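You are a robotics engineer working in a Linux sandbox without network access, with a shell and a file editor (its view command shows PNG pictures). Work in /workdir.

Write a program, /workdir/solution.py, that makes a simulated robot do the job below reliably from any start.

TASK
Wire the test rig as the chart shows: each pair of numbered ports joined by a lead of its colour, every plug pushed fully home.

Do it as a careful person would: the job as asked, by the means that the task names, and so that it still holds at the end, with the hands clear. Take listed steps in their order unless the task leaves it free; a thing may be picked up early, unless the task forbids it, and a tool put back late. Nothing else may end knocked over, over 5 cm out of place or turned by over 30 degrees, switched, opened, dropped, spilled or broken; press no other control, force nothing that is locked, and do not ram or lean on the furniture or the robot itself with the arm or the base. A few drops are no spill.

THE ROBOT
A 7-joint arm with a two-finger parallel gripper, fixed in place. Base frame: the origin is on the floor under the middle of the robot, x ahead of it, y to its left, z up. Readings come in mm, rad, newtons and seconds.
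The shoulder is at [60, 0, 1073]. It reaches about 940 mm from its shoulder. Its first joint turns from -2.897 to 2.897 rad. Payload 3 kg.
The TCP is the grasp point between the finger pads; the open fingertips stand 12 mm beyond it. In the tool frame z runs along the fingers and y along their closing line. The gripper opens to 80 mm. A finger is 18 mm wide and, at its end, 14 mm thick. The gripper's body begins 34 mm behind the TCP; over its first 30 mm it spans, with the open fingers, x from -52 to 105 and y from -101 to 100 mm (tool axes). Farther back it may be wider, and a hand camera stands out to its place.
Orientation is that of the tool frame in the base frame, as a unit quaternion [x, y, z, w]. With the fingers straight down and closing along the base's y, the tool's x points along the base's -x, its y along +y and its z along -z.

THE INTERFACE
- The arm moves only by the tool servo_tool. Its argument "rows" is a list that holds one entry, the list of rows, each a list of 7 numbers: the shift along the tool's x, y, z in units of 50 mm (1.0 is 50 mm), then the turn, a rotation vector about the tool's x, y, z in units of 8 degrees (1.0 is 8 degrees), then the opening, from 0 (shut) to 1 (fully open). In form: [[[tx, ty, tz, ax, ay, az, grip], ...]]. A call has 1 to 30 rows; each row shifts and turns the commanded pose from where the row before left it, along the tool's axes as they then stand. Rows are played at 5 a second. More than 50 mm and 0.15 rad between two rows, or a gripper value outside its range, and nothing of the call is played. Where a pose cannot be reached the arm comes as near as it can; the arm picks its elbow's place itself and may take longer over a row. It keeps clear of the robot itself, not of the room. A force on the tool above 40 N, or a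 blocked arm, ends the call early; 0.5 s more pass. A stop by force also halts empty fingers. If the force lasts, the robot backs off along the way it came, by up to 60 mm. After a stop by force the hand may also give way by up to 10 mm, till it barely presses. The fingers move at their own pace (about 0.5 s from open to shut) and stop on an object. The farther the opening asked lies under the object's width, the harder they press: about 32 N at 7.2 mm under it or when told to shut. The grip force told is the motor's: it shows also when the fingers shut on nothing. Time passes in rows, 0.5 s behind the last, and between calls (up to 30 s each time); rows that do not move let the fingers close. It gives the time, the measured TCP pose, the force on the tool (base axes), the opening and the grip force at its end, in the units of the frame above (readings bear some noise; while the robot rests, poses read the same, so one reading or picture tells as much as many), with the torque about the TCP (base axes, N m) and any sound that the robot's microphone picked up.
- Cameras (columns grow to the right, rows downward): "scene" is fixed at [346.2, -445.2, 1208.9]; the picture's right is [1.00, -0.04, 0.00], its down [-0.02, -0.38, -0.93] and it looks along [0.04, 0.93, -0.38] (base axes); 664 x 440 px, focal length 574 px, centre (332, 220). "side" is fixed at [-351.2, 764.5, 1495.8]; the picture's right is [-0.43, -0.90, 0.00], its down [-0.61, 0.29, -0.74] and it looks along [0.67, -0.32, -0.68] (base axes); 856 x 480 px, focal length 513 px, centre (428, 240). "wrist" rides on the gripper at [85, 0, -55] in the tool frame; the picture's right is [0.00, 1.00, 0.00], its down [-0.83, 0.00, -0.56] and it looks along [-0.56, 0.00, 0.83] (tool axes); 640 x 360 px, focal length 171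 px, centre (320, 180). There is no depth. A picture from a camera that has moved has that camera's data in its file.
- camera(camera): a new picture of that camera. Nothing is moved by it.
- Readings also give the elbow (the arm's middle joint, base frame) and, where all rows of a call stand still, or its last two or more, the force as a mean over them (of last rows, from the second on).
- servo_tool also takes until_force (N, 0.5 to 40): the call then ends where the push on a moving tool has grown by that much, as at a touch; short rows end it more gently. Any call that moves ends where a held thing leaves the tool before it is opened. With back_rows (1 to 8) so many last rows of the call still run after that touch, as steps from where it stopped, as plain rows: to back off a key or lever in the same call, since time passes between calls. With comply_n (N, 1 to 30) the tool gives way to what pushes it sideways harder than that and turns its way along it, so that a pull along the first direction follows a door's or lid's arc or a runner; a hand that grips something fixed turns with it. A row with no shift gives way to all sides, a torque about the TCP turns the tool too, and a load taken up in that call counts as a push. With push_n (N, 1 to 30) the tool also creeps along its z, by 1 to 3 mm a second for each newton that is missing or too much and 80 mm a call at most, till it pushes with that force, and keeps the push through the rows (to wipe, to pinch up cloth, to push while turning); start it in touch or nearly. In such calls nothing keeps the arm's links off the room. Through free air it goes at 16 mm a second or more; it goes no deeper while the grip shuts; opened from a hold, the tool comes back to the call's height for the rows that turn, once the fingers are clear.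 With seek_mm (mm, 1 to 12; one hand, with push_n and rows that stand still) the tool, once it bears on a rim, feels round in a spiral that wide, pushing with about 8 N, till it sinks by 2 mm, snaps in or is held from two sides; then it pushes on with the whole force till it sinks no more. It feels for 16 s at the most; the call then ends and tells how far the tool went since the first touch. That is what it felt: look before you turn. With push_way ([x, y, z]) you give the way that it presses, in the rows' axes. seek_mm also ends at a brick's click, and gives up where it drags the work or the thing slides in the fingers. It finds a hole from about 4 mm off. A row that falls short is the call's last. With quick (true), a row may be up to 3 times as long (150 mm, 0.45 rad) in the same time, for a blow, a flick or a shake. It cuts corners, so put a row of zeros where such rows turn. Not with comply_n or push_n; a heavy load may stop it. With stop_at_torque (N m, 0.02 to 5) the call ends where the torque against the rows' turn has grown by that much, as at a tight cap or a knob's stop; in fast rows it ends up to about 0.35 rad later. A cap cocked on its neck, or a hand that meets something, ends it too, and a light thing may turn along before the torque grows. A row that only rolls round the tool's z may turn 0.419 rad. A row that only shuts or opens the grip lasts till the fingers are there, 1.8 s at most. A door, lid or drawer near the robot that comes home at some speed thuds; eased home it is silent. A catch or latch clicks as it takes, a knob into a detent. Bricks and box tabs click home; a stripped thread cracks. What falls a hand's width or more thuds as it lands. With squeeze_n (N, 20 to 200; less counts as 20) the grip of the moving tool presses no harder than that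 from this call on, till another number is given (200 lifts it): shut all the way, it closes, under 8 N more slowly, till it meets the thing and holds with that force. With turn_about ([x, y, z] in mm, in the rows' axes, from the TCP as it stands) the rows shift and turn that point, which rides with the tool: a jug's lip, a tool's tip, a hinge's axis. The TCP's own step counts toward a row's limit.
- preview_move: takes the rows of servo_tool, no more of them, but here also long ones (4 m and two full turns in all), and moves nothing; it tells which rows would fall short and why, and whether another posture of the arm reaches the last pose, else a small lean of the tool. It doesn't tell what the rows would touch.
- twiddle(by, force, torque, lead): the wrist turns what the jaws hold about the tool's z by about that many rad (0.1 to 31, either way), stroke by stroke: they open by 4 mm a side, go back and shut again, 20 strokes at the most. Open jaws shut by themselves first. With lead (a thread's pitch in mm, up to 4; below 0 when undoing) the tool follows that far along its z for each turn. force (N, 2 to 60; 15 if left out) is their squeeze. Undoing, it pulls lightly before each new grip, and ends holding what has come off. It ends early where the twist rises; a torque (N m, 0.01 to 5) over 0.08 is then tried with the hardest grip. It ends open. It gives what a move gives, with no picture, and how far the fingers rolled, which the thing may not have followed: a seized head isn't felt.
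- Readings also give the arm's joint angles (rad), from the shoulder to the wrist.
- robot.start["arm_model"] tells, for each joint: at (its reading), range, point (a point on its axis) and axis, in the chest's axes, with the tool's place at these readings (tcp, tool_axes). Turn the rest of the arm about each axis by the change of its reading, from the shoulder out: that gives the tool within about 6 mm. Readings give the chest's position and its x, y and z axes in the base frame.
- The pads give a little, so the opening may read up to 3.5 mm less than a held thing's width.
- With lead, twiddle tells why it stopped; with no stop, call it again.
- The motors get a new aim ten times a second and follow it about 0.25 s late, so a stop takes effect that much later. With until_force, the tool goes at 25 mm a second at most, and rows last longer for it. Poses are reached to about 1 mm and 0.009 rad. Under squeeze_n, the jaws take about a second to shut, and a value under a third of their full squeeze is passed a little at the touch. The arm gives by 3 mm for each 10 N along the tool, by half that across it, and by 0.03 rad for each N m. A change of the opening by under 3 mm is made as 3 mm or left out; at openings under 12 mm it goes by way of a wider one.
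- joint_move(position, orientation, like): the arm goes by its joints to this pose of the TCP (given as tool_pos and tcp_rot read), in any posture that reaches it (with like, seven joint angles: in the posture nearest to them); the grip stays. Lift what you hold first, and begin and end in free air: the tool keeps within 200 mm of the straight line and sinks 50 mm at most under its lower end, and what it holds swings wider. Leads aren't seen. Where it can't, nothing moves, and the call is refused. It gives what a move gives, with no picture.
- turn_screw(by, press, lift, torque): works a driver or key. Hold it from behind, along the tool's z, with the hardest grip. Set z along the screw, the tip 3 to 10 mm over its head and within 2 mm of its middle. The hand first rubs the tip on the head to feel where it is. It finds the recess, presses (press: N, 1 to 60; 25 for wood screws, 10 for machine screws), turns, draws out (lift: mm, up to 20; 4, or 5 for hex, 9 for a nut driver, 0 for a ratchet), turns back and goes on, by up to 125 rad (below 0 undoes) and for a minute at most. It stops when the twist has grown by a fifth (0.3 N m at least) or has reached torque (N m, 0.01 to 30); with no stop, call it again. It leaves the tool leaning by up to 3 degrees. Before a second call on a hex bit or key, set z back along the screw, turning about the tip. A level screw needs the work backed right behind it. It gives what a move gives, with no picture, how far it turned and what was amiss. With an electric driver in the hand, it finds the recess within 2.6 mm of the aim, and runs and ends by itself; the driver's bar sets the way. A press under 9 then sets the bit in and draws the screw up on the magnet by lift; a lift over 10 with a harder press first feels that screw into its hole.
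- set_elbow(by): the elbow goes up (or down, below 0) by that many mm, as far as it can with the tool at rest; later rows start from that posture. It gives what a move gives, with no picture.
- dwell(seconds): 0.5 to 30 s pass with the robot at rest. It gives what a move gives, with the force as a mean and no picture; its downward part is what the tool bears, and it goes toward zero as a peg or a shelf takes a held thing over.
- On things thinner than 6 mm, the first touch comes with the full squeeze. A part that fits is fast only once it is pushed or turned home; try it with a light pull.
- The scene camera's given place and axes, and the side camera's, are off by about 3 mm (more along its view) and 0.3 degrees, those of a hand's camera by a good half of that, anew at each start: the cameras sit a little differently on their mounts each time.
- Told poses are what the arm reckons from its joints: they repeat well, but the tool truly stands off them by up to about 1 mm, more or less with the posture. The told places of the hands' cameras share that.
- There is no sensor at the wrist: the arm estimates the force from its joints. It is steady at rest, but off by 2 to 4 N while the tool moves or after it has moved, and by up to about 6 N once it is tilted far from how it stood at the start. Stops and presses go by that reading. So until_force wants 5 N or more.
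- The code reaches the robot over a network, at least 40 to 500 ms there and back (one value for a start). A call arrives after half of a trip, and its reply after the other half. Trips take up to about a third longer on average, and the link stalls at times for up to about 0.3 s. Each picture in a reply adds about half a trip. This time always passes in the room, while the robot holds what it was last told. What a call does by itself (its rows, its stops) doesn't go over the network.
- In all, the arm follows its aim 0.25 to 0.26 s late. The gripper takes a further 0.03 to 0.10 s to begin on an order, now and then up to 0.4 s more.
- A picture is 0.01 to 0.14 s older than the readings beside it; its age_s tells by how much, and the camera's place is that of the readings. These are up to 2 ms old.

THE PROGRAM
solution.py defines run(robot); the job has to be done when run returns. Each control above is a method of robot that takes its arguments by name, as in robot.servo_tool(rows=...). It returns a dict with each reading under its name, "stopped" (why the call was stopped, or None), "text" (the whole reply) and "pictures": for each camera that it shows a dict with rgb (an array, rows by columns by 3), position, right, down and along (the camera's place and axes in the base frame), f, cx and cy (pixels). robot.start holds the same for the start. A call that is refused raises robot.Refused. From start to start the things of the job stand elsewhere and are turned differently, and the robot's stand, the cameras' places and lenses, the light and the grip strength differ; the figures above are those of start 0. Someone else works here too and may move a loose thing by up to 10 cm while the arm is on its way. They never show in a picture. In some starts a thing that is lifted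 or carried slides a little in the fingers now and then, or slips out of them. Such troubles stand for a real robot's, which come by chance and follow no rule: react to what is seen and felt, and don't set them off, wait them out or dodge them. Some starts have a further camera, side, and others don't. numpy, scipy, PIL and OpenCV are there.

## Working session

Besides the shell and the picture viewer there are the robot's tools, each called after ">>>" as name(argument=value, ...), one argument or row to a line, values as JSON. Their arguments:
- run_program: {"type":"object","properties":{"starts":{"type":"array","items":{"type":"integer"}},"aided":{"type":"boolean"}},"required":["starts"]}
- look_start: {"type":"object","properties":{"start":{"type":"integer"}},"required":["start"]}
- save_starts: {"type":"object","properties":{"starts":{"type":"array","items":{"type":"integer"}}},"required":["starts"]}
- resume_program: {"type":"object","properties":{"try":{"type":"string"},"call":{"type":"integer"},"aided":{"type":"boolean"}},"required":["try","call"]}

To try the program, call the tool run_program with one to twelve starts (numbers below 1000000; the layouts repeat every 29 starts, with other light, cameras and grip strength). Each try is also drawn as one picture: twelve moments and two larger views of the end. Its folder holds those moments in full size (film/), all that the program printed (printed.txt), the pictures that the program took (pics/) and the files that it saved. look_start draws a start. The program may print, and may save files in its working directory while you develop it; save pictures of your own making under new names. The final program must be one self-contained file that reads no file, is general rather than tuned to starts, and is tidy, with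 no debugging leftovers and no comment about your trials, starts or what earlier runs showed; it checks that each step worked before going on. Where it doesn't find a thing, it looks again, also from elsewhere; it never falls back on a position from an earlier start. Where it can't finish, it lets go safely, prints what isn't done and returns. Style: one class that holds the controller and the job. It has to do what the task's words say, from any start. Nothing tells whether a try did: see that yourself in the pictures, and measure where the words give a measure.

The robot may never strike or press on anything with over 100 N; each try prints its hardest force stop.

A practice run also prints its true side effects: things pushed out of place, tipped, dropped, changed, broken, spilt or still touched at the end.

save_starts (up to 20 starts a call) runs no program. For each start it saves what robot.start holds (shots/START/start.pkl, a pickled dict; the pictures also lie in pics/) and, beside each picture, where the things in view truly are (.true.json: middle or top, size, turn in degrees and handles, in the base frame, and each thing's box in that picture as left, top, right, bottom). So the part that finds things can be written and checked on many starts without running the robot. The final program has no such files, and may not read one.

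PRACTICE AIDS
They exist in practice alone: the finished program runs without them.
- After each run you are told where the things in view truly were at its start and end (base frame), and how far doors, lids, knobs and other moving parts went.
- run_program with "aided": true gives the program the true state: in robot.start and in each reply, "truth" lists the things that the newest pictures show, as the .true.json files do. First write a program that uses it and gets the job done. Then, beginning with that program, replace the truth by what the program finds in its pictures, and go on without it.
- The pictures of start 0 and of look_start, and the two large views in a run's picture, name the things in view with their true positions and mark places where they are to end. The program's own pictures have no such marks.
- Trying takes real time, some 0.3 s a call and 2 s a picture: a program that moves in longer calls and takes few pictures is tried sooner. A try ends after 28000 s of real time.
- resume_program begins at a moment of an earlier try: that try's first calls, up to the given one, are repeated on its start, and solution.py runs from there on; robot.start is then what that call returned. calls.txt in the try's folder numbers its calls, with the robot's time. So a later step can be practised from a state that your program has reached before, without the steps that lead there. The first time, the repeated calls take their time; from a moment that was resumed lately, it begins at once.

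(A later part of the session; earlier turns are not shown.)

```bash
cd /workdir && sed -n 900,1300p main.py
```

```text
                    on_cord = own[cell(self.place(on_axis(pose, np.arange(-14, 15, 4))))].min()
                    if on_cord > 0.3 and self.lowest_grasp(pose)[0] < 13.5:
                        beside = on_plug(pose, grid(np.arange(-24, 25, 3), np.r_[-30:-5:3, 6:31:3], [0]))
                        missed = sum(np.linalg.norm(pose[:2] - place[:2]) < 30 for place in self.mishaps)
                        options.append((8 * room[cell(self.place(beside))].mean() - on_cord + missed, pose))
        return min(options, key=lambda option: option[0])[1] if options else None

    # ---------------------------------------------------------------- handling

    def measure(self, plug):
        """Look at a plug closely from two sides, ending above it. Gives the views and its pose."""
        colour, pose, views = plug["colour"], plug["pose"], []
        self.rise()
        self.opening = 30.0
        for _ in range(4):
            left = heading(pose[3] + np.pi / 2)
            aside = 0.0 if views else 65 * left * np.sign(left @ (self.spot(0, 200, 0) - pose[:3]))
            self.move(np.r_[pose[:2], self.bench + CLEAR_HEIGHT] + 25 * heading(pose[3]) + aside,
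                      None if views else self.reachable_yaw(pose))
            views.append(self.look())
            seen = [other["pose"] for other in self.plugs_in(views[-1], pose, 32)
                    if other["colour"] == colour and np.linalg.norm(other["pose"][:2] - pose[:2]) < 16]
            if not seen:
                log("pick: NOT THERE", self.looks)  #dbg
                break
            before, pose = pose, min(seen, key=lambda other: np.linalg.norm(other[:2] - pose[:2]))
            if abs(wrap(pose[3] - before[3])) > 0.5:
                log("pick: TURNED", self.looks)  #dbg
                views = []
            elif len(views) == 2:
                pose = np.r_[(pose[:3] + before[:3]) / 2, pose[3:]]
                pose = max((fit_plug(views, colour, pose + [0, 0, lift, 0, 0], (6, 6, 6, 0.3, 0.2)) for lift in (0, 5)),
                           key=lambda fit: sum(shape_score(view, colour, fit)[0] for view in views))
                pose[2] = max(pose[2] - 0.7, self.bench + PLUG_RADIUS)
                return views, pose
        return [], None

    def pick(self, plug):
        """Take a plug by its body, pin forward, and lift it off the bench."""
        views, pose = self.measure(plug)
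        if pose is None:
            return False
        hemmed = self.clutter(views[-1], pose, np.arange(-11, 12, 1), np.arange(7, 27, 1))
        height, roll = self.lowest_grasp(pose)
        log("pick", self.looks, self.reply["t"], COLOURS[plug["colour"]], self.place(pose[:3]), "h", pose[2] - self.bench, "yaw", float(np.degrees(self.angles[0] - self.facing)), "rise", float(np.degrees(pose[4])), "shape", np.array([shape_score(v, plug["colour"], pose)[0] for v in views]), "hemmed", hemmed, "tcp", height, roll)  #dbg
        if height > pose[2] - self.bench + GRIP_DEPTH + 2.5:
            return False
        self.opening = 19.0 if hemmed > 0.03 else 22.0
        if not self.close_on(np.r_[pose[:2], self.bench + height], pose[3], roll):
            return False
        self.held = np.array([0, 0, pose[2] - self.position[2], 0, pose[4]])
        if self.holds_plug() and self.shift(30 * UP, step=5, until_force=9) and self.holds_plug():
            return True
        self.let_go()
        return False

    def close_on(self, target, yaw, roll=0.0):
        """Lower the open fingers to target, feeling for the last stretch, and shut them."""
        yaw = self.angles[0] + wrap(yaw - self.angles[0])
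        if not self.follow([(target + rise * UP, (yaw, 0, roll)) for rise in (55, 22)], step=16):
            return False
        if not self.move(target, yaw, 0, roll, step=5, until_force=7):
            log("  TOUCHED at", self.position[2] - target[2])  #dbg
            if self.position[2] > target[2] + 5:
                return False
            self.shift(1.2 * UP)
        self.grip(0.0)
        log("  grip", self.reply["opening"], self.reply["grasp_force"], (self.position - target) @ self.hand, self.reply["force"], self.reply["joint angles"])  #dbg
        return True

    def lift_clear(self, guarded):
        """Lift the held lead till it hangs free above the landing place; guarded, feel for snags."""
        along, out = self.place(self.aim)
        top = self.spot(np.clip(along, -300, 300), np.clip(out, 130, self.edge - 110), HANG_HEIGHT)
        options = dict(step=20, until_force=10) if guarded else dict(step=24)
        bearing = np.arctan2(top[1], top[0] - SHOULDER[0])
        easy = np.clip(self.angles[0], bearing - 1.1, bearing + 2.7)
        legs = ((0.5 * (self.aim + top), easy, options), (top, easy, options),
                (self.spot(self.landing[0], self.landing[1] - 40, HANG_HEIGHT), self.facing, dict(step=24)))
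        for (position, yaw, options), slack in zip(legs, (0.15, 0.8, 0.3)):
            if not self.move(position, yaw, **options):
                log("LIFT stopped", self.reply["stopped"], self.position[2] - self.bench)  #dbg
                return False
            self.raise_elbow(slack)
        return True

    def lay_out(self, port):
        """Set the far plug of the hanging lead down, and lay its cord toward the port."""
        level = (self.facing, 0, 0)
        return self.holds_plug() and self.follow(
            [(self.aim - 55 * UP, level), (self.spot(PORTS[port], 14, 92), level)], step=18)

    def held_pose(self, colour):
        """The pose of the plug in the fingers, in the hand's axes; None if none is seen there.

        The hand is to be just above the rig, whose dark top then makes the background."""
        view = self.look()
        view.update(origin=(view["origin"] - self.position) @ self.hand, axes=self.hand.T @ view["axes"])

        def beyond_pads(local):
            return (local[:, 0] < -10) | (np.abs(local[:, 1]) < 4.2)

        def change(pose):
            return (((pose - self.held) / [2.5, np.inf, 2.0, np.inf, 0.1]) ** 2).sum()

        guesses = [self.held + [x, 0, z, 0, rise]
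                   for x, z, rise in grid([-8, -4, 0, 4, 8], [-2, 0, 2, 4], np.radians(np.arange(-30, 31, 6)))]
        shifts = grid([-2, 0, 2], [0])
        guess = max(guesses, key=lambda pose: shape_score(view, colour, pose, shifts).max() - 0.03 * change(pose) ** 0.5)
        pose = fit_plug([view], colour, guess, (1.5, 1.5, 2.0, 0.003, 0.15), beyond_pads)
        shape = shape_score(view, colour, pose)[0]
        pose += BLUR_BIAS
        log("  held", self.looks, pose[:3], float(np.degrees(pose[4])), "shape", shape, "expected", self.held[[0, 2]], float(np.degrees(self.held[4])), "change", change(pose), "opening", self.reply["opening"])  #dbg
        if shape < 0.55:
            return None
        return (pose + self.held) / 2 if change(pose) < 2 else pose

    def insert(self, port):
        """Bring the held plug to the port, feel it in and press it home. True if it's left there."""
        snaps = self.snaps
        self.snapped.discard(port)
        for attempt in range(3):
            above = [(self.spot(PORTS[port], out, height), (self.facing, 0, 0)) for out, height in ((14, 92), (12, 76))]
            if not (self.follow(above, step=22) and self.holds_plug()):
                return False
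            held = self.held_pose(self.port_colours[port])
            if held is None or not -0.42 < held[4] < 0.22 or not -6 < held[0] < 10:
                return False
            angles = (self.facing, held[4], 0.0)
            tip = on_axis(held, TIP)
            usual = np.median(self.entry_errors[-5:], axis=0) if self.entry_errors else 0.0
            start = self.ports[port] - 5 * self.inward - hand_axes(angles) @ tip + usual
            if self.follow([(start + 45 * UP, angles), (start, angles)], step=12) and self.holds_plug():
                if np.linalg.norm(self.position - start) > 0.8:
                    self.follow([(start, angles)])
                t0, p0 = self.reply["t"], self.position - start  #dbg
                self.push(9, 5, seek_mm=4 + attempt)
                error = self.position + self.hand @ tip - self.ports[port]
                depth = error @ self.inward
                aside = error - depth * self.inward
                log("  seek", port + 1, "start", p0 @ self.hand, "err", error @ hand_axes((self.facing, 0, 0)), "dt", self.reply["t"] - t0, "ang", np.degrees(self.angles - angles), (self.reply["stopped"] or "none")[17:45], self.reply["opening"], "snap" * (self.snaps - snaps))  #dbg
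                if self.snaps > snaps or (depth > 3 and np.linalg.norm(aside) < 5 and self.holds_plug()):
                    if self.press_and_release(port, snaps, held[4]) or self.settle(port):
                        self.entry_errors.append(aside)
                        self.plugged.add(port)
                    return port in self.plugged
                self.shift(-(max(depth, 0) + 7) * self.inward, step=4)
            self.rise()
        return False

    def press_and_release(self, port, snaps, pitch=0.0):
        """Set the held plug square to its port, press it on, giving way sideways, and let go.

        True if it was heard to snap home since so many snaps had been counted."""
        pin = np.array([TIP - 8, 0, -GRIP_DEPTH])
        for force, lean in ((22, 0.0), (30, -0.02)):
            if self.snaps == snaps:
                square = (self.facing, pitch + lean, 0.0)
                self.follow([(self.position + (self.hand - hand_axes(square)) @ pin, square)])
            self.push(force, 10, comply_n=2)
            log("  press", force, "out", float(self.place(self.position)[1]), np.array(self.reply["force"]) @ self.hand, (self.reply["stopped"] or "")[17:60], "snap" * (self.snaps - snaps))  #dbg
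            if self.snaps > snaps:
                break
        self.push(4, 5, comply_n=2)
        self.let_go()
        if self.snaps > snaps:
            self.snapped.add(port)
        return self.snaps > snaps

    def standing_out(self, view, port):
        """How far the plug in a port stands out of it; None if no plug is seen there."""
        colour, home = self.port_colours[port], self.home_pose(port)
        view = dict(view, origin=(view["origin"] - home[:3]) @ plug_axes(home), axes=plug_axes(home).T @ view["axes"])
        guesses = [np.array([-x, 0, 0, 0, 0.0]) for x in range(0, 13, 2)]
        guess = max(guesses, key=lambda pose: shape_score(view, colour, pose)[0] + pose[0] / 100)
        pose = fit_plug([view], colour, guess, (4, 1.5, 0.1, 0.02, 0.005), lambda local: local[:, 0] < 2)
        shape = shape_score(view, colour, pose)[0]
        log("  port", port + 1, self.looks, pose[:3], "shape", shape)  #dbg
        return -pose[0] if shape > 0.4 and abs(pose[1]) < 3 else None

    def grip_in_port(self, port, gap=0.0):
        """Take hold of the plug that sits in a port; False if the fingers find none."""
        self.rise()
        self.opening = 18.0
        self.held = np.array([1, 0, 1 - GRIP_DEPTH, 0, 0.0])
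        target = self.spot(PORTS[port], FRONT + gap + 1, PORT_HEIGHT + GRIP_DEPTH - 1)
        self.move(target + 55 * UP, self.facing)
        if self.close_on(target, self.facing) and self.holds_plug():
            return True
        self.let_go()
        return False

    def settle(self, port):
        """Press a port's plug again till it snaps or looks home; else draw it out. True if it's home."""
        for presses in range(4):
            gap = self.standing_out(self.look_down(PORTS[port], 70, 145, 0.0), port)
            log("SETTLE", port + 1, presses, gap, port in self.snapped)  #dbg
            if port in self.snapped and presses >= 1 and (gap is None or gap < HOME_GAP + 2):
                return True
            if presses >= 2 and gap is not None and gap < HOME_GAP:
                return True
            if not self.grip_in_port(port, gap or 0.0):
                return False
            if self.press_and_release(port, self.snaps):
                return True
        self.unplug(port)
        return False

    def unplug(self, port):
        """Draw the plug out of a port and keep hold of it."""
        if not self.grip_in_port(port):
            return False
        self.shift(-28 * self.inward, step=2)
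        log("UNPLUG", port + 1, self.reply["force"], self.reply["opening"], self.reply["stopped"])  #dbg
        if not self.holds_plug() or self.place(self.position)[1] < FRONT + 18:
            self.let_go()
            return False
        self.plugged.discard(port)
        return self.rise()

    def put_down(self):
        """Lay what the fingers hold on the freest part of the bench nearby."""
        if self.holds_something():
            places = grid(np.arange(-400, 401, 10), np.arange(110, self.edge - 60, 10))
            worth = (np.minimum(self.room(None)[cell(places)], 55) - self.out_of_reach(places)
                     - 0.1 * np.linalg.norm(places - self.place(self.aim), axis=1))
            for port in self.half_wired():
                worth -= 1000 * (np.linalg.norm(places - [PORTS[port], 32], axis=1) > CORD - 70)
            self.landing = places[worth.argmax()]
            log("PUT DOWN", self.landing, self.reply["opening"])  #dbg
            if self.move(self.spot(*self.landing, CLEAR_HEIGHT), step=20, until_force=10):
                self.move(self.spot(*self.landing, 17), step=5, until_force=6)
            elif self.position[2] > self.bench + CLEAR_HEIGHT:
                self.move(np.r_[self.aim[:2], self.bench + CLEAR_HEIGHT], step=20, until_force=10)
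        self.let_go()

    # ----------------------------------------------------------------- the job

    def half_wired(self):
        return [port for pair in self.pairs for port in pair if set(pair) & self.plugged == {port}]

    def open_pairs(self):
        return [pair for pair in self.pairs if not set(pair) <= self.plugged]

    def pair_of(self, port):
        return next(pair for pair in self.pairs if port in pair)

    def begin_lead(self):
        """Put one plug of a new lead into a port."""
        self.survey()
        plug, pair = self.choose(GRASP_LIMIT + 3 * self.idle_rounds)
        self.idle_rounds = self.idle_rounds + 1 if plug is None else 0
        if plug is None:
            self.draw_out_lead()
            return
        port, self.landing = self.plan_landing(plug, pair)
        self.loose = [other for other in self.loose if other is not plug and other is not plug["mate"]]
        guarded = any(self.cover(wired, end) > 0 for wired in self.pairs if wired[0] in self.plugged
                      for end in (plug, plug["mate"] or plug))
        if not (self.pick(plug) and self.lift_clear(guarded) and self.lay_out(port) and self.insert(port)):
            log("FAILED first", port + 1)  #dbg
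            self.mishaps.append(plug["pose"])
            self.put_down()

    def finish_lead(self, first):
        """Put the loose plug of the lead in port first into that port's partner."""
        port = sum(self.pair_of(first)) - first
        for _ in range(3):
            plug = self.find_mate(first)
            if plug is None:
                log("FAILED mate", first + 1)  #dbg
                break
            self.landing = self.place(plug["pose"][:3])
            if self.pick(plug) and self.rise() and self.insert(port):
                return
            log("FAILED second", port + 1)  #dbg
            self.mishaps.append(plug["pose"])
            self.put_down()
        self.lay_out_anew(first)

    def lay_out_anew(self, first):
        """When a lead's loose plug can't be had, take the lead out again and lay it elsewhere."""
        self.mishaps.append(self.spot(*self.landing, 0))
        self.survey()
        port, self.landing = self.plan_landing(None, self.pair_of(first))
        if not self.unplug(first):
            if not self.settle(first):
                self.plugged.discard(first)
            self.put_down()
        elif not (self.lift_clear(True) and self.lay_out(port) and self.insert(port)):
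            self.put_down()

    def draw_out_lead(self):
        """When no plug can be had, move a lead by its cord to a free part of the bench."""
        pose = self.free_cord()
        log("DRAW OUT", None if pose is None else self.place(pose[:3]))  #dbg
        if pose is None:
            return
        self.mishaps.append(pose)
        places = grid(np.arange(-400, 401, 10), np.arange(110, self.edge - 80, 10))
        worth = ndi.uniform_filter(self.room(None), (120, 1))[cell(places)] - self.out_of_reach(places)
        self.landing = places[worth.argmax()]
        self.opening = 22.0
        self.move(np.r_[pose[:2], self.bench + CLEAR_HEIGHT], self.reachable_yaw(pose))
        if (self.close_on(np.r_[pose[:2], self.bench + 10], pose[3]) and self.holds_something()
                and self.lift_clear(True)):
            ends = self.landing[0] + np.array([1, -1]) * 80 * (np.sign(self.landing[0]) or 1)
            if (self.move(self.spot(ends[0], self.landing[1], 250), step=24)
                    and self.move(self.spot(ends[1], self.landing[1], 45), step=15)):
                self.shift(-28 * UP, step=5, until_force=6)
                self.let_go()
        self.put_down()

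    def check_ports(self):
        """Look along the row of ports and see to every plug that doesn't look fully home."""
        self.rise()
        self.opening = 18.0
        doubtful = []
        for group in np.array_split(np.arange(len(PORTS)), 5):
            view = self.look_down(PORTS[group].mean(), 70, 145, 0.0)
            gaps = {port: self.standing_out(view, port) for port in group.tolist() if port in self.plugged}
            doubtful += [port for port, gap in gaps.items() if gap is None or gap > HOME_GAP]
        for port in doubtful:
            if not self.settle(port):
                self.plugged.discard(port)
                self.put_down()

    def wire(self):
        for _ in range(40):
            if self.half_wired():
                self.finish_lead(self.half_wired()[0])
            else:
                self.begin_lead()
            if not self.open_pairs():
                self.check_ports()
            if not self.open_pairs() or self.idle_rounds > 6:
                return

    def work(self):
        """Do the job, and tell what is left of it."""
        if not self.find_rig():
            return "the rig was not found"
        if not self.read_chart():
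            return "the chart could not be read"
        try:
            self.wire()
        except self.robot.Refused as refusal:
            print(f"A move was refused: {refusal}")
            self.put_down()
        self.rise()
        self.opening = 80.0
        self.move(self.spot(0, 170, 260), self.facing)
        self.look()  #dbg
        log("END", self.reply["t"], self.open_pairs())  #dbg
        return ", ".join(f"{a + 1}-{b + 1} not joined" for a, b in self.open_pairs())


def dbg_map(w, bench, plugs, paths):  #dbg
    im = np.ascontiguousarray(bench["rgb"].transpose(1, 0, 2))  #dbg
    for path in paths:  #dbg
        for q in path[::2] - MAP_CORNER: cv2.circle(im, (int(q[0]), int(q[1])), 0, (255, 255, 255), 1)  #dbg
    for p in plugs:  #dbg
        a, b = (w.place(on_axis(p["pose"], [0, TIP])) - MAP_CORNER).astype(int).tolist()  #dbg
        cv2.line(im, a, b, (255, 255, 0), 1); cv2.circle(im, a, 2, (0, 0, 0), -1)  #dbg
    cv2.imwrite(f"map{w.looks:03d}.jpg", im[60:560, 50:1150, ::-1])  #dbg
def run(robot):
    global LOG, JOINTS  #dbg
    LOG, JOINTS = open("log.txt", "w"), open("joints.txt", "w")  #dbg
    left = Wiring(robot).work()
    print(f"Not done: {left}." if left else "The rig is wired.")
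```

```bash
cd /workdir && sed -n 25,70p runs/016_start1000/log.txt | cut -c1-260; awk '$1>285 && $1<325' runs/016_start1000/joints.txt | cut -c1-220
```

```text
pick 32 171.1 green [50.66, 107.18] h 6.0 yaw 70.59 rise -2.46 shape [1.0, 1.0] hemmed 0.0 tcp 14.5 0.0
  grip 11.2 26.7 [-0.31, 0.08, 0.06] [-1.7, 0.1, 0.0] [-0.342, 0.513, 0.305, 2.402, -0.543, 0.284, -0.759]
elbow 1.0 [-0.55, -0.08, 0.61, 2.49, 0.07, 0.71, -1.2] [-0.06, -0.06, 0.12, 2.49, 0.02, 0.71, -1.17] [0.06, 0.15, -0.1] 2.0 None
  held 33 [-0.41, -0.46, -8.79] 1.33 shape 0.93 expected [0.0, -8.56] -2.46 change 0.48 opening 11.2
  seek 5 start [0.6, -0.44, 0.06] err [9.03, -0.01, -0.89] dt 8.0 ang [-0.49, -0.24, -0.34]  it sank and bears again, or 10.9 
  press 22 out 16.08 [-22.12, -1.15, 0.09]  snap
elbow 1.0 [-0.16, 0.15, 0.38, 2.35, -0.0, 0.88, 0.22] [0.23, 0.14, -0.0, 2.35, 0.07, 0.89, 0.17] [-0.2, 0.26, 0.43] 1.7 None
mate 34 [90.0, 190.0] [(53, 193, 1.18, 1.3, 3.1)]
pick 36 233.8 green [53.45, 192.83] h 6.0 yaw -119.84 rise -1.34 shape [1.0, 1.0] hemmed 0.0 tcp 14.5 0.0
  grip 11.6 26.5 [0.14, -0.43, -0.04] [-2.2, -1.0, -0.6] [0.494, 0.405, -0.269, 2.644, 0.738, 0.15, 1.597]
  held 37 [-0.48, -0.05, -8.44] 1.3 shape 0.93 expected [0.0, -8.46] -1.34 change 0.25 opening 11.6
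  seek 10 start [-0.53, -0.07, 0.29] err [9.2, 0.07, 1.5] dt 10.6 ang [0.65, 1.17, -0.45]  it sank and bears again, or 11.2 
  press 22 out 14.39 [-20.9, 0.79, 0.12]  snap
elbow 1.0 [-0.01, 0.17, -0.44, 2.3, -0.07, 0.96, -0.41] [-0.5, 0.16, 0.04, 2.29, -0.17, 0.97, -0.34] [0.04, -0.21, -0.11] 1.8 None
elbow 1.0 [-0.04, 0.12, 0.41, 2.35, 0.07, 0.96, 0.32] [0.44, 0.11, -0.08, 2.35, 0.14, 0.96, 0.27] [0.41, -0.95, -0.09] 1.8 None
survey 44 291.6 edge 287.0 loose 10 [('b', -168, 212, 1.15, 1.0, 320), ('r', 270, 153, 1.12, 1.0, 316), ('r', 175, 194, 1.16, 1.4, 320), ('b', 195, 67, 1.17, 0.9, 316), ('b', -150, 175, 1.16, 1.0, 320), ('r', 189, 233, 1.11, 1.4, 320), ('b', 178, 28, 1.13, 0.9
options [(0.1, -150, 175, (3, 6)), (0.1, -168, 212, (3, 6)), (0.7, -150, 175, (7, 10)), (0.7, -168, 212, (7, 10))]
landing 74.89 3 [-320.0, 140.0]
pick 46 302.2 blue [-150.32, 174.81] h 6.0 yaw -102.35 rise -0.22 shape [1.0, 1.0] hemmed 0.0 tcp 14.5 0.0
STOP 307.2 stopped in row 1: the force on the tool passed its limit at 40 N (the readings are from after the stop); the commanded pose is now the measured one [0.27, 0.0, 0.56] [0.974, 0.513, -0.358, 2.417, 0.637, 0.297, 1.812]
  grip 20.7 0.0 [-0.06, 0.27, 0.56] [0.1, -2.0, 0.2] [0.974, 0.513, -0.358, 2.417, 0.637, 0.297, 1.812]
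FAILED first 4
elbow 1.0 [1.2, 0.43, -0.55, 1.96, 0.45, 1.1, 0.4] [0.58, 0.37, 0.12, 1.98, 0.17, 1.03, 0.59] [0.2, 0.29, -0.11] 2.0 None
elbow 1.0 [-0.08, 0.17, -0.38, 2.3, -0.09, 0.96, -0.4] [-0.5, 0.16, 0.04, 2.29, -0.16, 0.98, -0.34] [0.14, 0.43, 0.39] 1.7 None
survey 53 337.0 edge 287.0 loose 10 [('b', -168, 212, 1.15, 1.0, 320), ('b', -150, 174, 1.15, 1.0, 320), ('r', 270, 153, 1.11, 0.9, 316), ('b', 195, 67, 1.18, 0.9, 320), ('r', 191, 232, 1.11, 1.8, 316), ('r', 175, 195, 1.11, 1.8, 316), ('b', 178, 28, 1.14, 0.9
options [(0.1, -168, 212, (3, 6)), (0.7, -168, 212, (7, 10)), (0.9, 195, 67, (7, 10)), (1.1, 195, 67, (3, 6))]
landing 74.89 3 [-320.0, 140.0]
pick 55 348.5 blue [-167.8, 212.48] h 6.0 yaw -95.91 rise 0.9 shape [0.98, 1.0] hemmed 0.0 tcp 14.5 0.0
  grip 10.9 26.9 [-0.17, 0.13, -0.64] [-1.8, -1.6, 1.4] [0.983, 0.469, -0.286, 2.498, 0.585, 0.23, 1.819]
elbow 1.0 [1.06, -0.09, -0.5, 2.51, -0.06, 0.71, 1.16] [0.58, -0.08, -0.02, 2.51, 0.0, 0.7, 1.12] [-0.05, 0.27, -0.34] 1.8 None
  held 56 [-0.68, -0.24, -8.32] 2.17 shape 0.89 expected [0.0, -7.86] 0.9 change 0.18 opening 10.9
  seek 4 start [0.08, -0.31, -0.01] err [7.04, -0.03, 0.53] dt 3.4 ang [-0.04, 0.3, -0.11]  it sank and bears again, or 10.9 
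  press 22 out 16.46 [-17.31, -0.55, -2.26]  snap
mate 57 [-320.0, 140.0] [(-264, 168, 1.13, 1.3, 4.5)]
pick 59 392.2 blue [-263.89, 167.54] h 6.0 yaw 95.55 rise 0.38 shape [1.0, 1.0] hemmed 0.0 tcp 14.5 0.0
  grip 11.2 27.1 [0.18, -0.49, 0.16] [0.3, 0.0, -0.4] [0.401, 0.597, 0.243, 2.203, -0.375, 0.382, -0.723]
  held 60 [-4.09, -0.39, -7.15] -0.27 shape 0.88 expected [0.0, -8.66] 0.38 change 3.26 opening 10.9
  seek 7 start [-0.38, 0.36, -0.3] err [4.17, -0.36, 0.91] dt 4.3 ang [-0.27, 0.39, 0.11]  it sank and bears again, or 10.9 
  press 22 out 16.92 [-18.72, -1.13, 1.01]  snap
elbow 1.0 [-0.13, 0.17, -0.32, 2.29, -0.09, 0.96, -0.4] [-0.52, 0.16, 0.07, 2.29, -0.17, 0.97, -0.34] [-0.0, 0.53, -0.31] 1.6 None
survey 67 441.4 edge 287.0 loose 8 [('r', 270, 153, 1.12, 1.0, 316), ('r', 175, 194, 1.17, 1.4, 320), ('b', 195, 67, 1.18, 0.9, 320), ('r', 189, 233, 1.13, 1.4, 320), ('b', 178, 28, 1.13, 0.9, 320), ('r', -314, -23, 1.14, 5.1, 320), ('r', 266, 195, 1.01, 1.0, 
options [(0.4, 175, 194, (1, 2)), (0.6, 189, 233, (1, 2)), (0.9, 195, 67, (7, 10)), (4.2, 175, 194, (11, 12))]
landing 74.89 1 [-390.0, 140.0]
pick 69 450.4 red [174.84, 194.17] h 6.0 yaw 112.37 rise -0.3 shape [0.93, 1.0] hemmed 0.0 tcp 14.5 0.0
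  grip 10.9 26.4 [-0.57, 0.76, 0.45] [-1.7, 0.6, -1.0] [-0.663, 0.412, 0.264, 2.618, -0.719, 0.162, -1.677]
elbow 1.0 [-0.95, -0.29, 0.74, 2.66, 0.3, 0.73, -2.43] [-0.13, -0.22, -0.12, 2.66, -0.04, 0.7, -2.18] [0.56, -0.26, -0.21] 2.3 None
285.6 [541.0, 389.0, 872.0] [0.59, 0.51, 0.09, 1.87, -0.04, 0.86, 0.16] 0.0 [-2.1, 0.0, -0.9] None []
289.0 [552.0, 79.0, 871.0] [0.27, 0.23, -0.11, 2.33, 0.07, 0.68, 0.1] 0.0 [1.0, 0.6, -2.0] None []
291.6 [540.0, -232.0, 871.0] [-0.04, 0.34, -0.41, 2.2, 0.22, 0.74, -0.06] 0.0 [-2.7, -1.3, -1.9] None []
299.8 [526.0, 190.0, 813.0] [0.77, 0.38, -0.35, 2.37, 0.3, 0.43, 1.96] 29.9 [0.9, -1.6, -0.5] None []
302.2 [464.0, 203.0, 813.0] [1.03, 0.31, -0.5, 2.53, 0.41, 0.37, 1.96] 29.9 [-0.3, 0.5, 0.2] None []
304.4 [468.0, 226.0, 776.0] [1.03, 0.45, -0.43, 2.44, 0.58, 0.33, 1.86] 22.1 [0.2, 0.4, -1.5] None []
306.2 [469.0, 228.0, 754.0] [0.96, 0.51, -0.35, 2.42, 0.64, 0.3, 1.8] 22.1 [0.2, -1.2, -0.9] None []
307.2 [468.0, 228.0, 755.0] [0.97, 0.51, -0.36, 2.42, 0.64, 0.3, 1.81] 20.7 [0.1, -2.0, 0.2] stopped in row 1: the force on the tool passed its limit at 40 N (the readings are from after the stop); the commanded pose is 
308.3 [468.0, 228.0, 755.0] [0.97, 0.51, -0.36, 2.42, 0.64, 0.3, 1.81] 27.2 [0.3, -1.6, 0.0] None []
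309.6 [468.0, 228.0, 814.0] [1.11, 0.35, -0.53, 2.48, 0.46, 0.4, 1.95] 27.2 [-1.1, -0.7, -0.9] None []
310.6 [468.0, 228.0, 814.0] [1.11, 0.35, -0.53, 2.48, 0.46, 0.4, 1.95] 27.2 [-1.0, -0.7, -0.9] None []
312.1 [468.0, 228.0, 890.0] [1.59, 0.18, -1.05, 2.5, 0.28, 0.58, 2.07] 27.2 [-1.1, -0.3, -1.0] None []
316.0 [473.0, 378.0, 907.0] [1.2, 0.43, -0.55, 1.96, 0.45, 1.1, 0.4] 0.0 [-0.4, 0.7, 0.4] None []
318.0 [473.0, 378.0, 907.0] [0.58, 0.37, 0.12, 1.98, 0.17, 1.03, 0.59] 0.0 [-0.3, -1.4, -1.4] None []
320.3 [474.0, 177.0, 907.0] [0.37, 0.11, -0.0, 2.35, 0.13, 0.96, 0.28] 0.0 [-0.9, 0.7, -1.5] None []
322.4 [473.0, -22.0, 907.0] [0.15, 0.03, -0.2, 2.46, -0.01, 0.95, -0.04] 0.0 [-0.7, 0.6, -1.9] None []
```

```bash
cd /workdir && ls runs/016_start1000 | head -30; ls runs/016_start1000/pics | sed -n 85,100p; grep -n -i "force\|hard" runs/016_start1000/printed.txt | head; sed -n 1,5p runs/016_start1000/calls.txt; grep -n "30[4-9]\." runs/016_start1000/calls.txt | cut -c1-300
```

```text
cal.npy
calls.txt
film
film.png
joints.txt
log.txt
map016.jpg
map020.jpg
map030.jpg
map034.jpg
map044.jpg
map053.jpg
map057.jpg
map067.jpg
map071.jpg
map081.jpg
map085.jpg
map095.jpg
map099.jpg
map109.jpg
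map116.jpg
map121.jpg
map125.jpg
pics
printed.txt
solution.py
177_wrist.json
177_wrist.png
179_wrist.json
179_wrist.png
181_wrist.json
181_wrist.png
184_wrist.json
184_wrist.png
186_wrist.json
186_wrist.png
188_wrist.json
188_wrist.png
190_wrist.json
190_wrist.png
201_wrist.json
201_wrist.png
1 1.3 s servo_tool
2 1.5 s camera
3 3.7 s servo_tool
4 3.9 s camera
5 6.2 s servo_tool
160:160 304.4 s servo_tool
161:161 306.2 s servo_tool
162:162 307.2 s servo_tool
163:163 308.3 s servo_tool
164:164 309.6 s servo_tool
```

```bash
cd /workdir && sed -n 155,165p runs/016_start1000/calls.txt; python -c "
import cv2,numpy as np
a=cv2.imread('runs/016_start1000/pics/157_wrist.png');b=cv2.imread('runs/016_start1000/pics/159_wrist.png')
print(a is None,b is None)
cv2.imwrite('v/a.png',cv2.resize(np.vstack([a,b]),None,fx=1.6,fy=1.6))"
```

```text
155 291.9 s camera
156 299.8 s servo_tool
157 300.0 s camera
158 302.2 s servo_tool
159 302.4 s camera
160 304.4 s servo_tool
161 306.2 s servo_tool
162 307.2 s servo_tool
163 308.3 s servo_tool
164 309.6 s servo_tool
165 310.6 s servo_tool
True False[ WARN:0@0.009] global loadsave.cpp:275 findDecoder imread_('runs/016_start1000/pics/157_wrist.png'): can't open/read file: check file path/integrity
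Traceback (most recent call last):
  File "<string>", line 5, in <module>
    cv2.imwrite('v/a.png',cv2.resize(np.vstack([a,b]),None,fx=1.6,fy=1.6))
                                     ~~~~~~~~~^^^^^^^
ValueError: all the input arrays must have same number of dimensions, but the array at index 0 has 2 dimension(s) and the array at index 1 has 3 dimension(s)
```

```bash
cd /workdir && ls runs/016_start1000/pics | grep png | tr '\n' ' '; python -c "
import cv2,numpy as np
b=cv2.imread('runs/016_start1000/pics/159_wrist.png')
cv2.imwrite('v/a.png',cv2.resize(b,None,fx=1.8,fy=1.8))"
```

```text
000_scene.png 000_side.png 000_wrist.png 002_wrist.png 004_wrist.png 007_wrist.png 009_wrist.png 011_wrist.png 014_wrist.png 016_wrist.png 020_wrist.png 022_wrist.png 026_wrist.png 028_wrist.png 031_wrist.png 035_wrist.png 037_wrist.png 040_wrist.png 042_wrist.png 045_wrist.png 047_wrist.png 061_wrist.png 074_wrist.png 077_wrist.png 079_wrist.png 088_wrist.png 101_wrist.png 104_wrist.png 106_wrist.png 109_wrist.png 112_wrist.png 114_wrist.png 116_wrist.png 119_wrist.png 121_wrist.png 134_wrist.png 146_wrist.png 149_wrist.png 151_wrist.png 159_wrist.png 172_wrist.png 174_wrist.png 177_wrist.png 179_wrist.png 181_wrist.png 184_wrist.png 186_wrist.png 188_wrist.png 190_wrist.png 201_wrist.png 203_wrist.png 206_wrist.png 209_wrist.png 211_wrist.png 213_wrist.png 215_wrist.png 218_wrist.png 220_wrist.png 232_wrist.png 241_wrist.png 244_wrist.png 246_wrist.png 253_wrist.png 264_wrist.png 266_wrist.png 268_wrist.png 271_wrist.png 274_wrist.png 276_wrist.png 278_wrist.png 280_wrist.png 282_wrist.png 295_wrist.png 305_wrist.png 307_wrist.png 309_wrist.png 317_wrist.png 327_wrist.png 329_wrist.png 332_wrist.png 335_wrist.png 337_wrist.png 339_wrist.png 341_wrist.png 343_wrist.png 345_wrist.png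 358_wrist.png 368_wrist.png 370_wrist.png 372_wrist.png 379_wrist.png 391_wrist.png 393_wrist.png 396_wrist.png 398_wrist.png 400_wrist.png 402_wrist.png 404_wrist.png 407_wrist.png 409_wrist.png 420_wrist.png 430_wrist.png 432_wrist.png 434_wrist.png 441_wrist.png 453_wrist.png 455_wrist.png 458_wrist.png 460_wrist.png 462_wrist.png 464_wrist.png 466_wrist.png 485_wrist.png 488_wrist.png 490_wrist.png 493_wrist.png 495_wrist.png 497_wrist.png 499_wrist.png 501_wrist.png 510_wrist.png 514_wrist.png 516_wrist.png 519_wrist.png 521_wrist.png 523_wrist.png 539_wrist.png 549_wrist.png 551_wrist.png 553_wrist.png 561_wrist.png 570_wrist.png 572_wrist.png 574_wrist.png 576_wrist.png 578_wrist.png 580_wrist.png 594_wrist.png 596_wrist.png 
```

View /workdir/v/a.png

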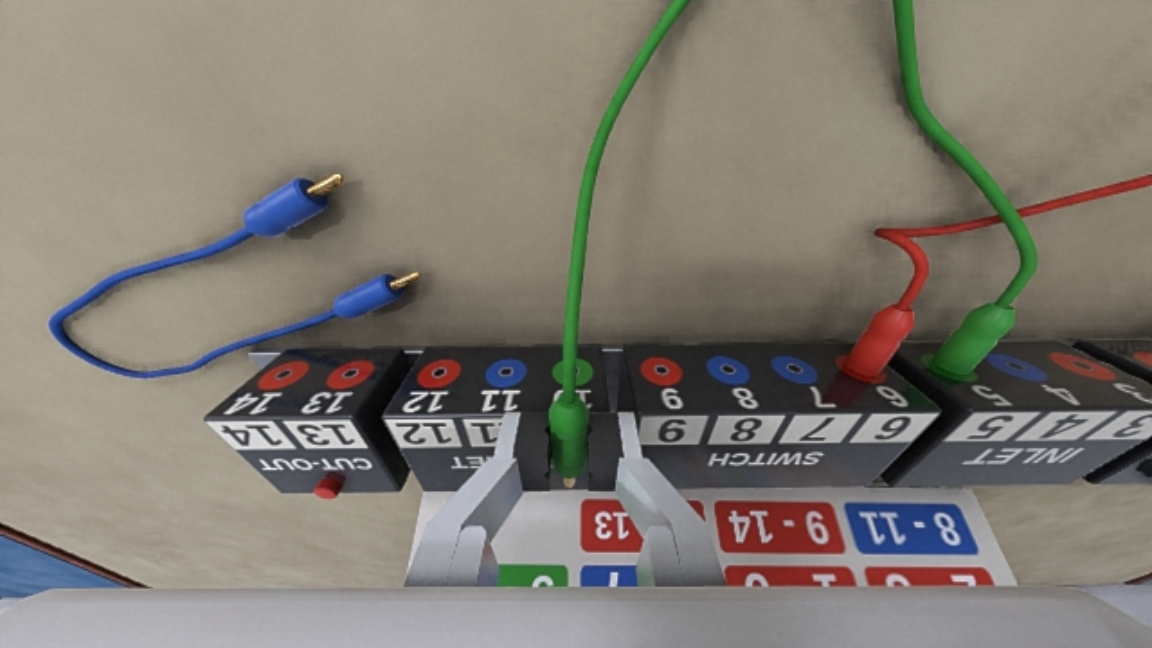

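```bash
cd /workdir && python -c "
import cv2,numpy as np
a=cv2.imread('runs/016_start1000/pics/188_wrist.png');b=cv2.imread('runs/016_start1000/pics/190_wrist.png')
cv2.imwrite('v/a.png',cv2.resize(np.vstack([a,b]),None,fx=1.5,fy=1.5))"
```

```text
(no output)
```

View /workdir/v/a.png

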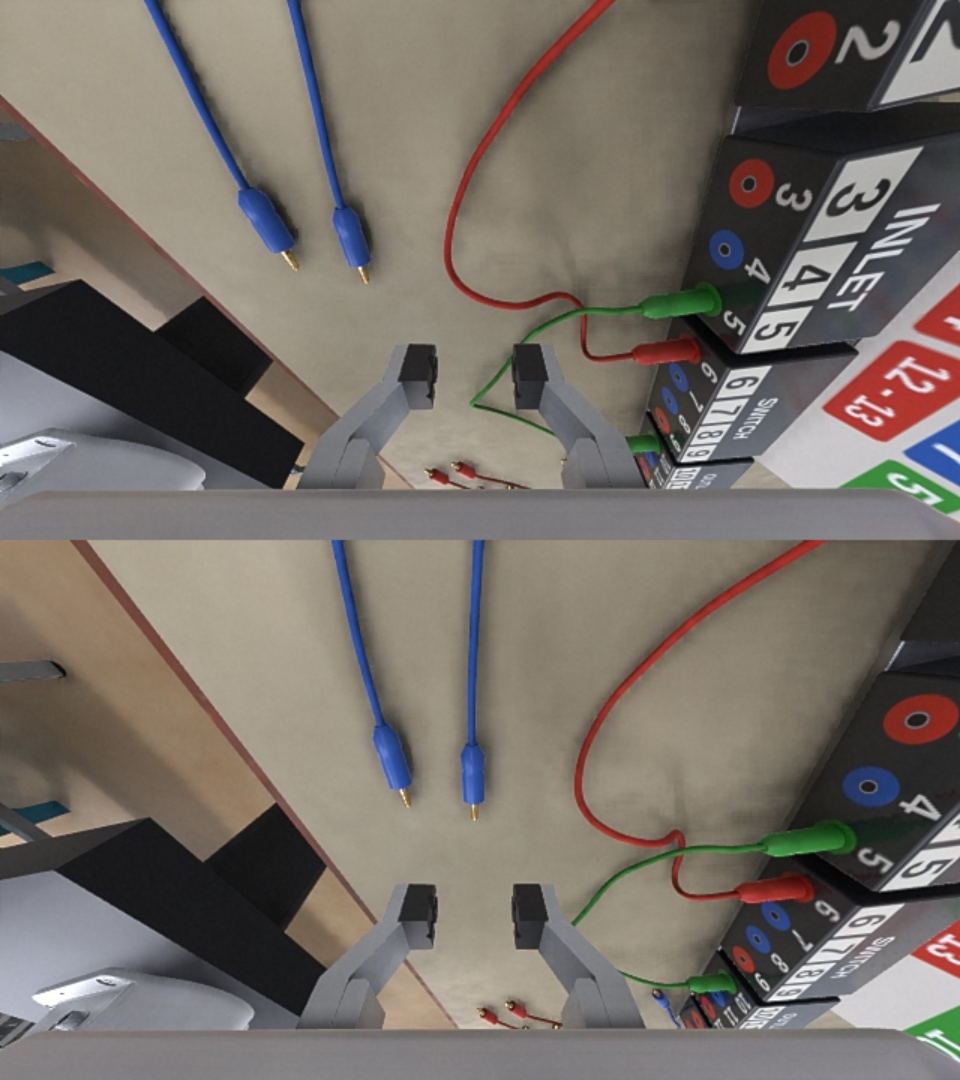

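```bash
cd /workdir && grep -n -B8 -A8 "NOT THERE" runs/016_start1000/log.txt | cut -c1-330; echo ------; grep -n -B4 -A4 "LIFT stopped" runs/016_start61/log.txt | cut -c1-330; cat mkexp.py exp_head.py mm.py
```

```text
117-DRAW OUT [-382.0, -30.0]
118-  TOUCHED at 2.76
119-  grip 2.7 27.2 [0.79, 0.3, 3.56] [-2.4, -1.5, -0.7] [0.541, 1.162, 0.168, 1.059, -0.19, 0.935, -0.848]
120-elbow 1.0 [0.46, 0.55, 0.24, 1.68, -0.15, 0.94, -0.82] [0.64, 0.54, 0.03, 1.67, -0.02, 0.94, -0.9] [0.46, 0.13, 0.49] 1.2 None
121-elbow 1.0 [0.07, 0.18, -0.52, 2.3, -0.05, 0.96, -0.42] [-0.52, 0.16, 0.08, 2.29, -0.18, 0.97, -0.33] [0.16, 0.37, -0.17] 1.9 None
122-survey 116 858.1 edge 287.0 loose 9 [('r', 116, 121, 1.04, 14.0, 312), ('r', 132, 101, 0.74, 14.0, 312), ('r', -70, 100, 0.69, 11.7, 340), ('r', 332, 102, 0.69, -1.0, 0), ('r', -259, 127, 0.71, -1.0, 0), ('r', -269, 103, 0.64, -1.0, 0), ('r', 313, 119, 0.61, -1.0, 0), ('r', 131, 134, 0.61, -1.0, 0), ('r', -99, 75, 0.62, 11.7
123-options [(4.0, 116, 121, (8, 13)), (6.4, 332, 102, (8, 13)), (7.0, -259, 127, (8, 13)), (7.0, -269, 103, (8, 13))]
124-landing 74.89 13 [420.0, 140.0]
125:pick: NOT THERE 117
126-FAILED first 14
127-elbow REFUSED 1.0 [-2.5, -0.35, 2.04, 2.29, 0.21, 0.98, -0.62]
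128-elbow 0.3 [-2.5, -0.35, 2.04, 2.29, 0.21, 0.98, -0.62] [-2.37, -0.48, 1.89, 2.28, 0.38, 1.02, -0.75] [-0.2, -0.27, 0.03] 1.4 None
129-elbow REFUSED 0.5 [-2.37, -0.48, 1.89, 2.28, 0.38, 1.02, -0.75]
130-elbow REFUSED 1.0 [-2.37, -0.48, 1.89, 2.28, 0.38, 1.02, -0.75]
131-elbow 1.0 [-1.7, -0.37, 1.66, 2.44, 0.4, 1.02, -0.36] [-0.11, 0.03, 0.06, 2.46, -0.02, 0.95, -0.04] [-0.37, 0.15, -0.05] 3.6 None
132-elbow 1.0 [0.39, 0.39, 0.32, 1.98, 0.08, 1.02, 0.65] [0.54, 0.37, 0.16, 1.98, 0.16, 1.03, 0.6] [0.1, 0.29, -0.07] 1.4 None
133-survey 121 894.6 edge 287.0 loose 7 [('r', -137, 155, 1.04, 13.9, 280), ('r', 124, 139, 0.81, 12.4, 328), ('r', 69, 132, 0.84, -1.0, 0), ('r', 110, 113, 0.69, 12.4, 328), ('r', -91, 113, 0.67, 13.9, 280), ('r', 312, 102, 0.66, -1.0, 0), ('r', -288, 115, 0.65, -1.0, 0)]
------
89-options [(2.9, -152, 87, (1, 2)), (4.0, -140, 127, (1, 2)), (6.2, -261, 184, (3, 6)), (9.2, -266, 142, (3, 6))]
90-landing 60.19 1 [-410.0, 100.0]
91-pick 70 577.4 red [-152.98, 86.94] h 6.0 yaw -72.66 rise -0.95 shape [0.95, 0.98] hemmed 0.0 tcp 14.5 0.03
92-  grip 10.5 35.9 [0.09, 0.37, 0.31] [0.5, -0.4, -1.1] [0.511, 0.623, 0.002, 2.121, -0.016, 0.37, 1.787]
93:LIFT stopped stopped in row 6: the force on the tool changed by as much as was asked; the commanded pose now lies on the row's line, as far along as the tool got 131.02
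94-FAILED first 2
95-PUT DOWN [-150.0, 210.0] 10.5
96-elbow 1.0 [0.44, 0.47, 0.34, 1.86, 0.06, 1.06, 0.72] [0.63, 0.45, 0.13, 1.85, 0.17, 1.07, 0.65] [-0.16, -0.17, 0.25] 1.2 None
97-elbow 1.0 [-0.02, 0.11, -0.35, 2.37, -0.08, 0.96, -0.31] [-0.32, 0.11, -0.04, 2.36, -0.12, 0.96, -0.28] [0.17, 0.91, -0.33] 1.5 None
--
100-landing 68.17 1 [-100.0, 190.0]
101-pick 76 619.3 red [-135.72, 128.97] h 6.0 yaw -71.03 rise -0.85 shape [0.99, 0.98] hemmed 0.0 tcp 14.5 0.0
102-  TOUCHED at 1.12
103-  grip 10.5 35.8 [-0.24, 0.43, 2.22] [-0.3, -0.5, 0.3] [0.461, 0.546, 0.054, 2.265, -0.089, 0.33, 1.826]
104:LIFT stopped stopped in row 5: the force on the tool changed by as much as was asked; the commanded pose now lies on the row's line, as far along as the tool got 126.82
105-FAILED first 2
106-PUT DOWN [-120.0, 190.0] 10.5
107-OFF 637.2 [-3.7, -0.5, 0.22] [0.396, 0.36, 0.127, 2.372, -0.103, 0.419, 1.52] [2.0, -0.3, -0.7]
108-OFF 639.5 [-3.7, -0.5, 0.32] [0.396, 0.36, 0.127, 2.372, -0.103, 0.419, 1.52] [0.6, -0.6, -0.3]
import sys,numpy as np
s=open('main.py').read()
s=s[:s.index('def run(robot)')]+open('exp_head.py').read()+f"CAL={np.load(f'runs/{sys.argv[1]}/cal.npy').tolist()}\n"+sys.stdin.read()
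open('solution.py','w').write(s)
class Exp(Wiring):
    pass
def setup(robot, cal):
    global LOG, JOINTS
    LOG, JOINTS = open("log.txt", "w"), open("joints.txt", "w")
    w = Exp(robot); w.place_rig(cal[:4]); w.mount = np.array(cal[4:10]); w.port_colours = np.array(cal[10:], int); w.opening = 0.0; w.edge = 290
    return w
def show(w, tag):
    log(tag, w.reply["t"], "out", float(w.place(w.position)[1]), "al", float(w.place(w.position)[0]), "h", w.position[2] - w.bench, "ang", np.degrees(Rotation.from_matrix(w.hand).as_euler("ZYX") - [w.facing, 0, 0]), "F", np.array(w.reply["force"]) @ hand_axes(w.angles), w.reply["opening"], (w.reply["stopped"] or "")[:70], [l for l in w.reply["text"].splitlines() if "heard" in l or "mean" in l])
from dev import *
import sys
r=sys.argv[1];x0,x1=int(sys.argv[2])+550,int(sys.argv[3])+550
ims=[np.array(Image.open(f'runs/{r}/map{int(n):03d}.jpg'))[40:420,x0:x1] for n in sys.argv[4:]]
montage(ims,max(1,min(len(ims),1700//(x1-x0))),'v/a.png')
```

```bash
cd /workdir && sed -n 108,160p runs/016_start1000/log.txt | cut -c1-420; python mm.py 016_start1000 -500 500 109 116 121 125
```

```text
mate 99 [350.0, 140.0] [(323, 154, 1.17, 1.4, 2.9)]
pick 101 732.8 red [323.77, 154.6] h 6.0 yaw -90.78 rise -0.88 shape [1.0, 0.99] hemmed 0.0 tcp 14.5 0.0
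  grip 11.2 26.9 [-0.19, 0.27, 0.36] [-1.9, 0.2, 0.3] [-0.354, 0.511, -0.129, 2.363, 0.246, 0.276, 0.885]
  held 102 [-0.76, -0.49, -8.81] 2.14 shape 0.95 expected [0.0, -8.86] -0.88 change 0.37 opening 10.9
  seek 13 start [0.1, -0.89, -0.57] err [9.93, -0.05, 0.44] dt 9.7 ang [-0.16, 1.54, -0.35]  it sank and bears again, or 10.9 
  press 22 out 15.55 [-22.43, 0.22, 0.78]  snap
elbow 1.0 [-0.01, 0.12, 0.38, 2.35, 0.08, 0.96, 0.32] [0.43, 0.12, -0.06, 2.35, 0.14, 0.96, 0.27] [-0.17, -0.31, -0.11] 2.6 None
survey 109 788.1 edge 287.0 loose 2 [('r', -309, -64, 1.14, 5.9, 324), ('r', -315, -23, 1.11, 5.9, 324)]
options []
DRAW OUT [-382.0, -30.0]
  TOUCHED at 2.76
  grip 2.7 27.2 [0.79, 0.3, 3.56] [-2.4, -1.5, -0.7] [0.541, 1.162, 0.168, 1.059, -0.19, 0.935, -0.848]
elbow 1.0 [0.46, 0.55, 0.24, 1.68, -0.15, 0.94, -0.82] [0.64, 0.54, 0.03, 1.67, -0.02, 0.94, -0.9] [0.46, 0.13, 0.49] 1.2 None
elbow 1.0 [0.07, 0.18, -0.52, 2.3, -0.05, 0.96, -0.42] [-0.52, 0.16, 0.08, 2.29, -0.18, 0.97, -0.33] [0.16, 0.37, -0.17] 1.9 None
survey 116 858.1 edge 287.0 loose 9 [('r', 116, 121, 1.04, 14.0, 312), ('r', 132, 101, 0.74, 14.0, 312), ('r', -70, 100, 0.69, 11.7, 340), ('r', 332, 102, 0.69, -1.0, 0), ('r', -259, 127, 0.71, -1.0, 0), ('r', -269, 103, 0.64, -1.0, 0), ('r', 313, 119, 0.61, -1.0, 0), ('r', 131, 134, 0.61, -1.0, 0), ('r', -99, 75, 0.62, 11.7, 340)]
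options [(4.0, 116, 121, (8, 13)), (6.4, 332, 102, (8, 13)), (7.0, -259, 127, (8, 13)), (7.0, -269, 103, (8, 13))]
landing 74.89 13 [420.0, 140.0]
pick: NOT THERE 117
FAILED first 14
elbow REFUSED 1.0 [-2.5, -0.35, 2.04, 2.29, 0.21, 0.98, -0.62]
elbow 0.3 [-2.5, -0.35, 2.04, 2.29, 0.21, 0.98, -0.62] [-2.37, -0.48, 1.89, 2.28, 0.38, 1.02, -0.75] [-0.2, -0.27, 0.03] 1.4 None
elbow REFUSED 0.5 [-2.37, -0.48, 1.89, 2.28, 0.38, 1.02, -0.75]
elbow REFUSED 1.0 [-2.37, -0.48, 1.89, 2.28, 0.38, 1.02, -0.75]
elbow 1.0 [-1.7, -0.37, 1.66, 2.44, 0.4, 1.02, -0.36] [-0.11, 0.03, 0.06, 2.46, -0.02, 0.95, -0.04] [-0.37, 0.15, -0.05] 3.6 None
elbow 1.0 [0.39, 0.39, 0.32, 1.98, 0.08, 1.02, 0.65] [0.54, 0.37, 0.16, 1.98, 0.16, 1.03, 0.6] [0.1, 0.29, -0.07] 1.4 None
survey 121 894.6 edge 287.0 loose 7 [('r', -137, 155, 1.04, 13.9, 280), ('r', 124, 139, 0.81, 12.4, 328), ('r', 69, 132, 0.84, -1.0, 0), ('r', 110, 113, 0.69, 12.4, 328), ('r', -91, 113, 0.67, 13.9, 280), ('r', 312, 102, 0.66, -1.0, 0), ('r', -288, 115, 0.65, -1.0, 0)]
options [(3.6, -137, 155, (8, 13)), (5.2, -91, 113, (8, 13)), (7.0, 312, 102, (8, 13)), (7.7, 69, 132, (8, 13))]
landing 74.89 13 [420.0, 140.0]
pick 123 906.7 red [-138.69, 154.02] h 7.38 yaw -110.83 rise -7.35 shape [0.91, 0.93] hemmed 0.04 tcp 15.88 0.0
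  grip 10.9 26.9 [-0.01, 0.65, 0.88] [-0.5, -0.8, -0.1] [1.143, 0.59, -0.552, 2.354, 0.846, 0.394, 1.913]
elbow 1.0 [1.34, -0.04, -0.87, 2.44, -0.04, 0.72, 1.14] [0.99, -0.02, -0.52, 2.44, -0.02, 0.72, 1.12] [0.15, 0.03, 0.04] 2.4 None
elbow REFUSED 1.0 [1.34, -0.38, -1.8, 1.8, -0.38, 1.28, -0.35]
elbow REFUSED 0.3 [1.34, -0.38, -1.8, 1.8, -0.38, 1.28, -0.35]
elbow REFUSED 0.5 [1.34, -0.38, -1.8, 1.8, -0.38, 1.28, -0.35]
elbow REFUSED 1.0 [1.34, -0.38, -1.8, 1.8, -0.38, 1.28, -0.35]
  held 124 [-0.43, 0.03, -8.7] -4.35 shape 0.89 expected [0.0, -9.38] -7.35 change 0.42 opening 10.9
  seek 14 start [-0.2, 0.38, -0.53] err [9.65, -0.2, -1.07] dt 10.1 ang [0.81, 0.59, -0.84]  it sank and bears again, or 10.9 
  press 22 out 16.67 [-22.81, -0.79, 2.0]  snap
elbow 1.0 [1.65, -0.49, -2.01, 2.22, -0.61, 1.05, 0.04] [-0.46, 0.21, 0.07, 2.26, -0.14, 0.91, -0.29] [-0.01, -0.06, -0.31] 4.3 None
mate 125 [420.0, 140.0] [(398, 144, 1.16, 2.4, 3.5)]
pick 127 978.0 red [397.61, 144.51] h 6.0 yaw -121.61 rise -1.34 shape [1.0, 1.0] hemmed 0.0 tcp 14.5 0.0
  grip 11.6 27.1 [-0.37, -0.56, 0.56] [-1.9, 0.5, -0.2] [-0.41, 0.593, -0.187, 2.192, 0.291, 0.379, 1.293]
  held 128 [0.0, -0.1, -8.78] 1.75 shape 0.92 expected [0.0, -9.06] -1.34 change 0.31 opening 11.6
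  seek 9 start [-0.09, 0.0, -0.26] err [12.29, -0.01, -0.63] dt 9.4 ang [0.31, 0.71, 0.35]  it sank and bears again, or 11.6 snap
  press 22 out 15.06 [-21.81, 0.43, -0.22]  snap
  port 1 129 [0.05, -0.17, -0.0] shape 0.74
  port 2 129 [0.1, -0.04, -0.0] shape 0.79
  port 3 129 [-0.09, 0.07, -0.0] shape 0.75
  port 4 130 [-0.88, -0.73, -0.0] shape 0.69
  port 5 130 [0.08, -0.48, -0.0] shape 0.77
  port 6 130 [0.15, -0.23, -0.0] shape 0.73
  port 7 131 [-1.9, -0.22, -0.0] shape 0.67
  port 8 131 [-0.96, -0.08, 0.0] shape 0.74
```

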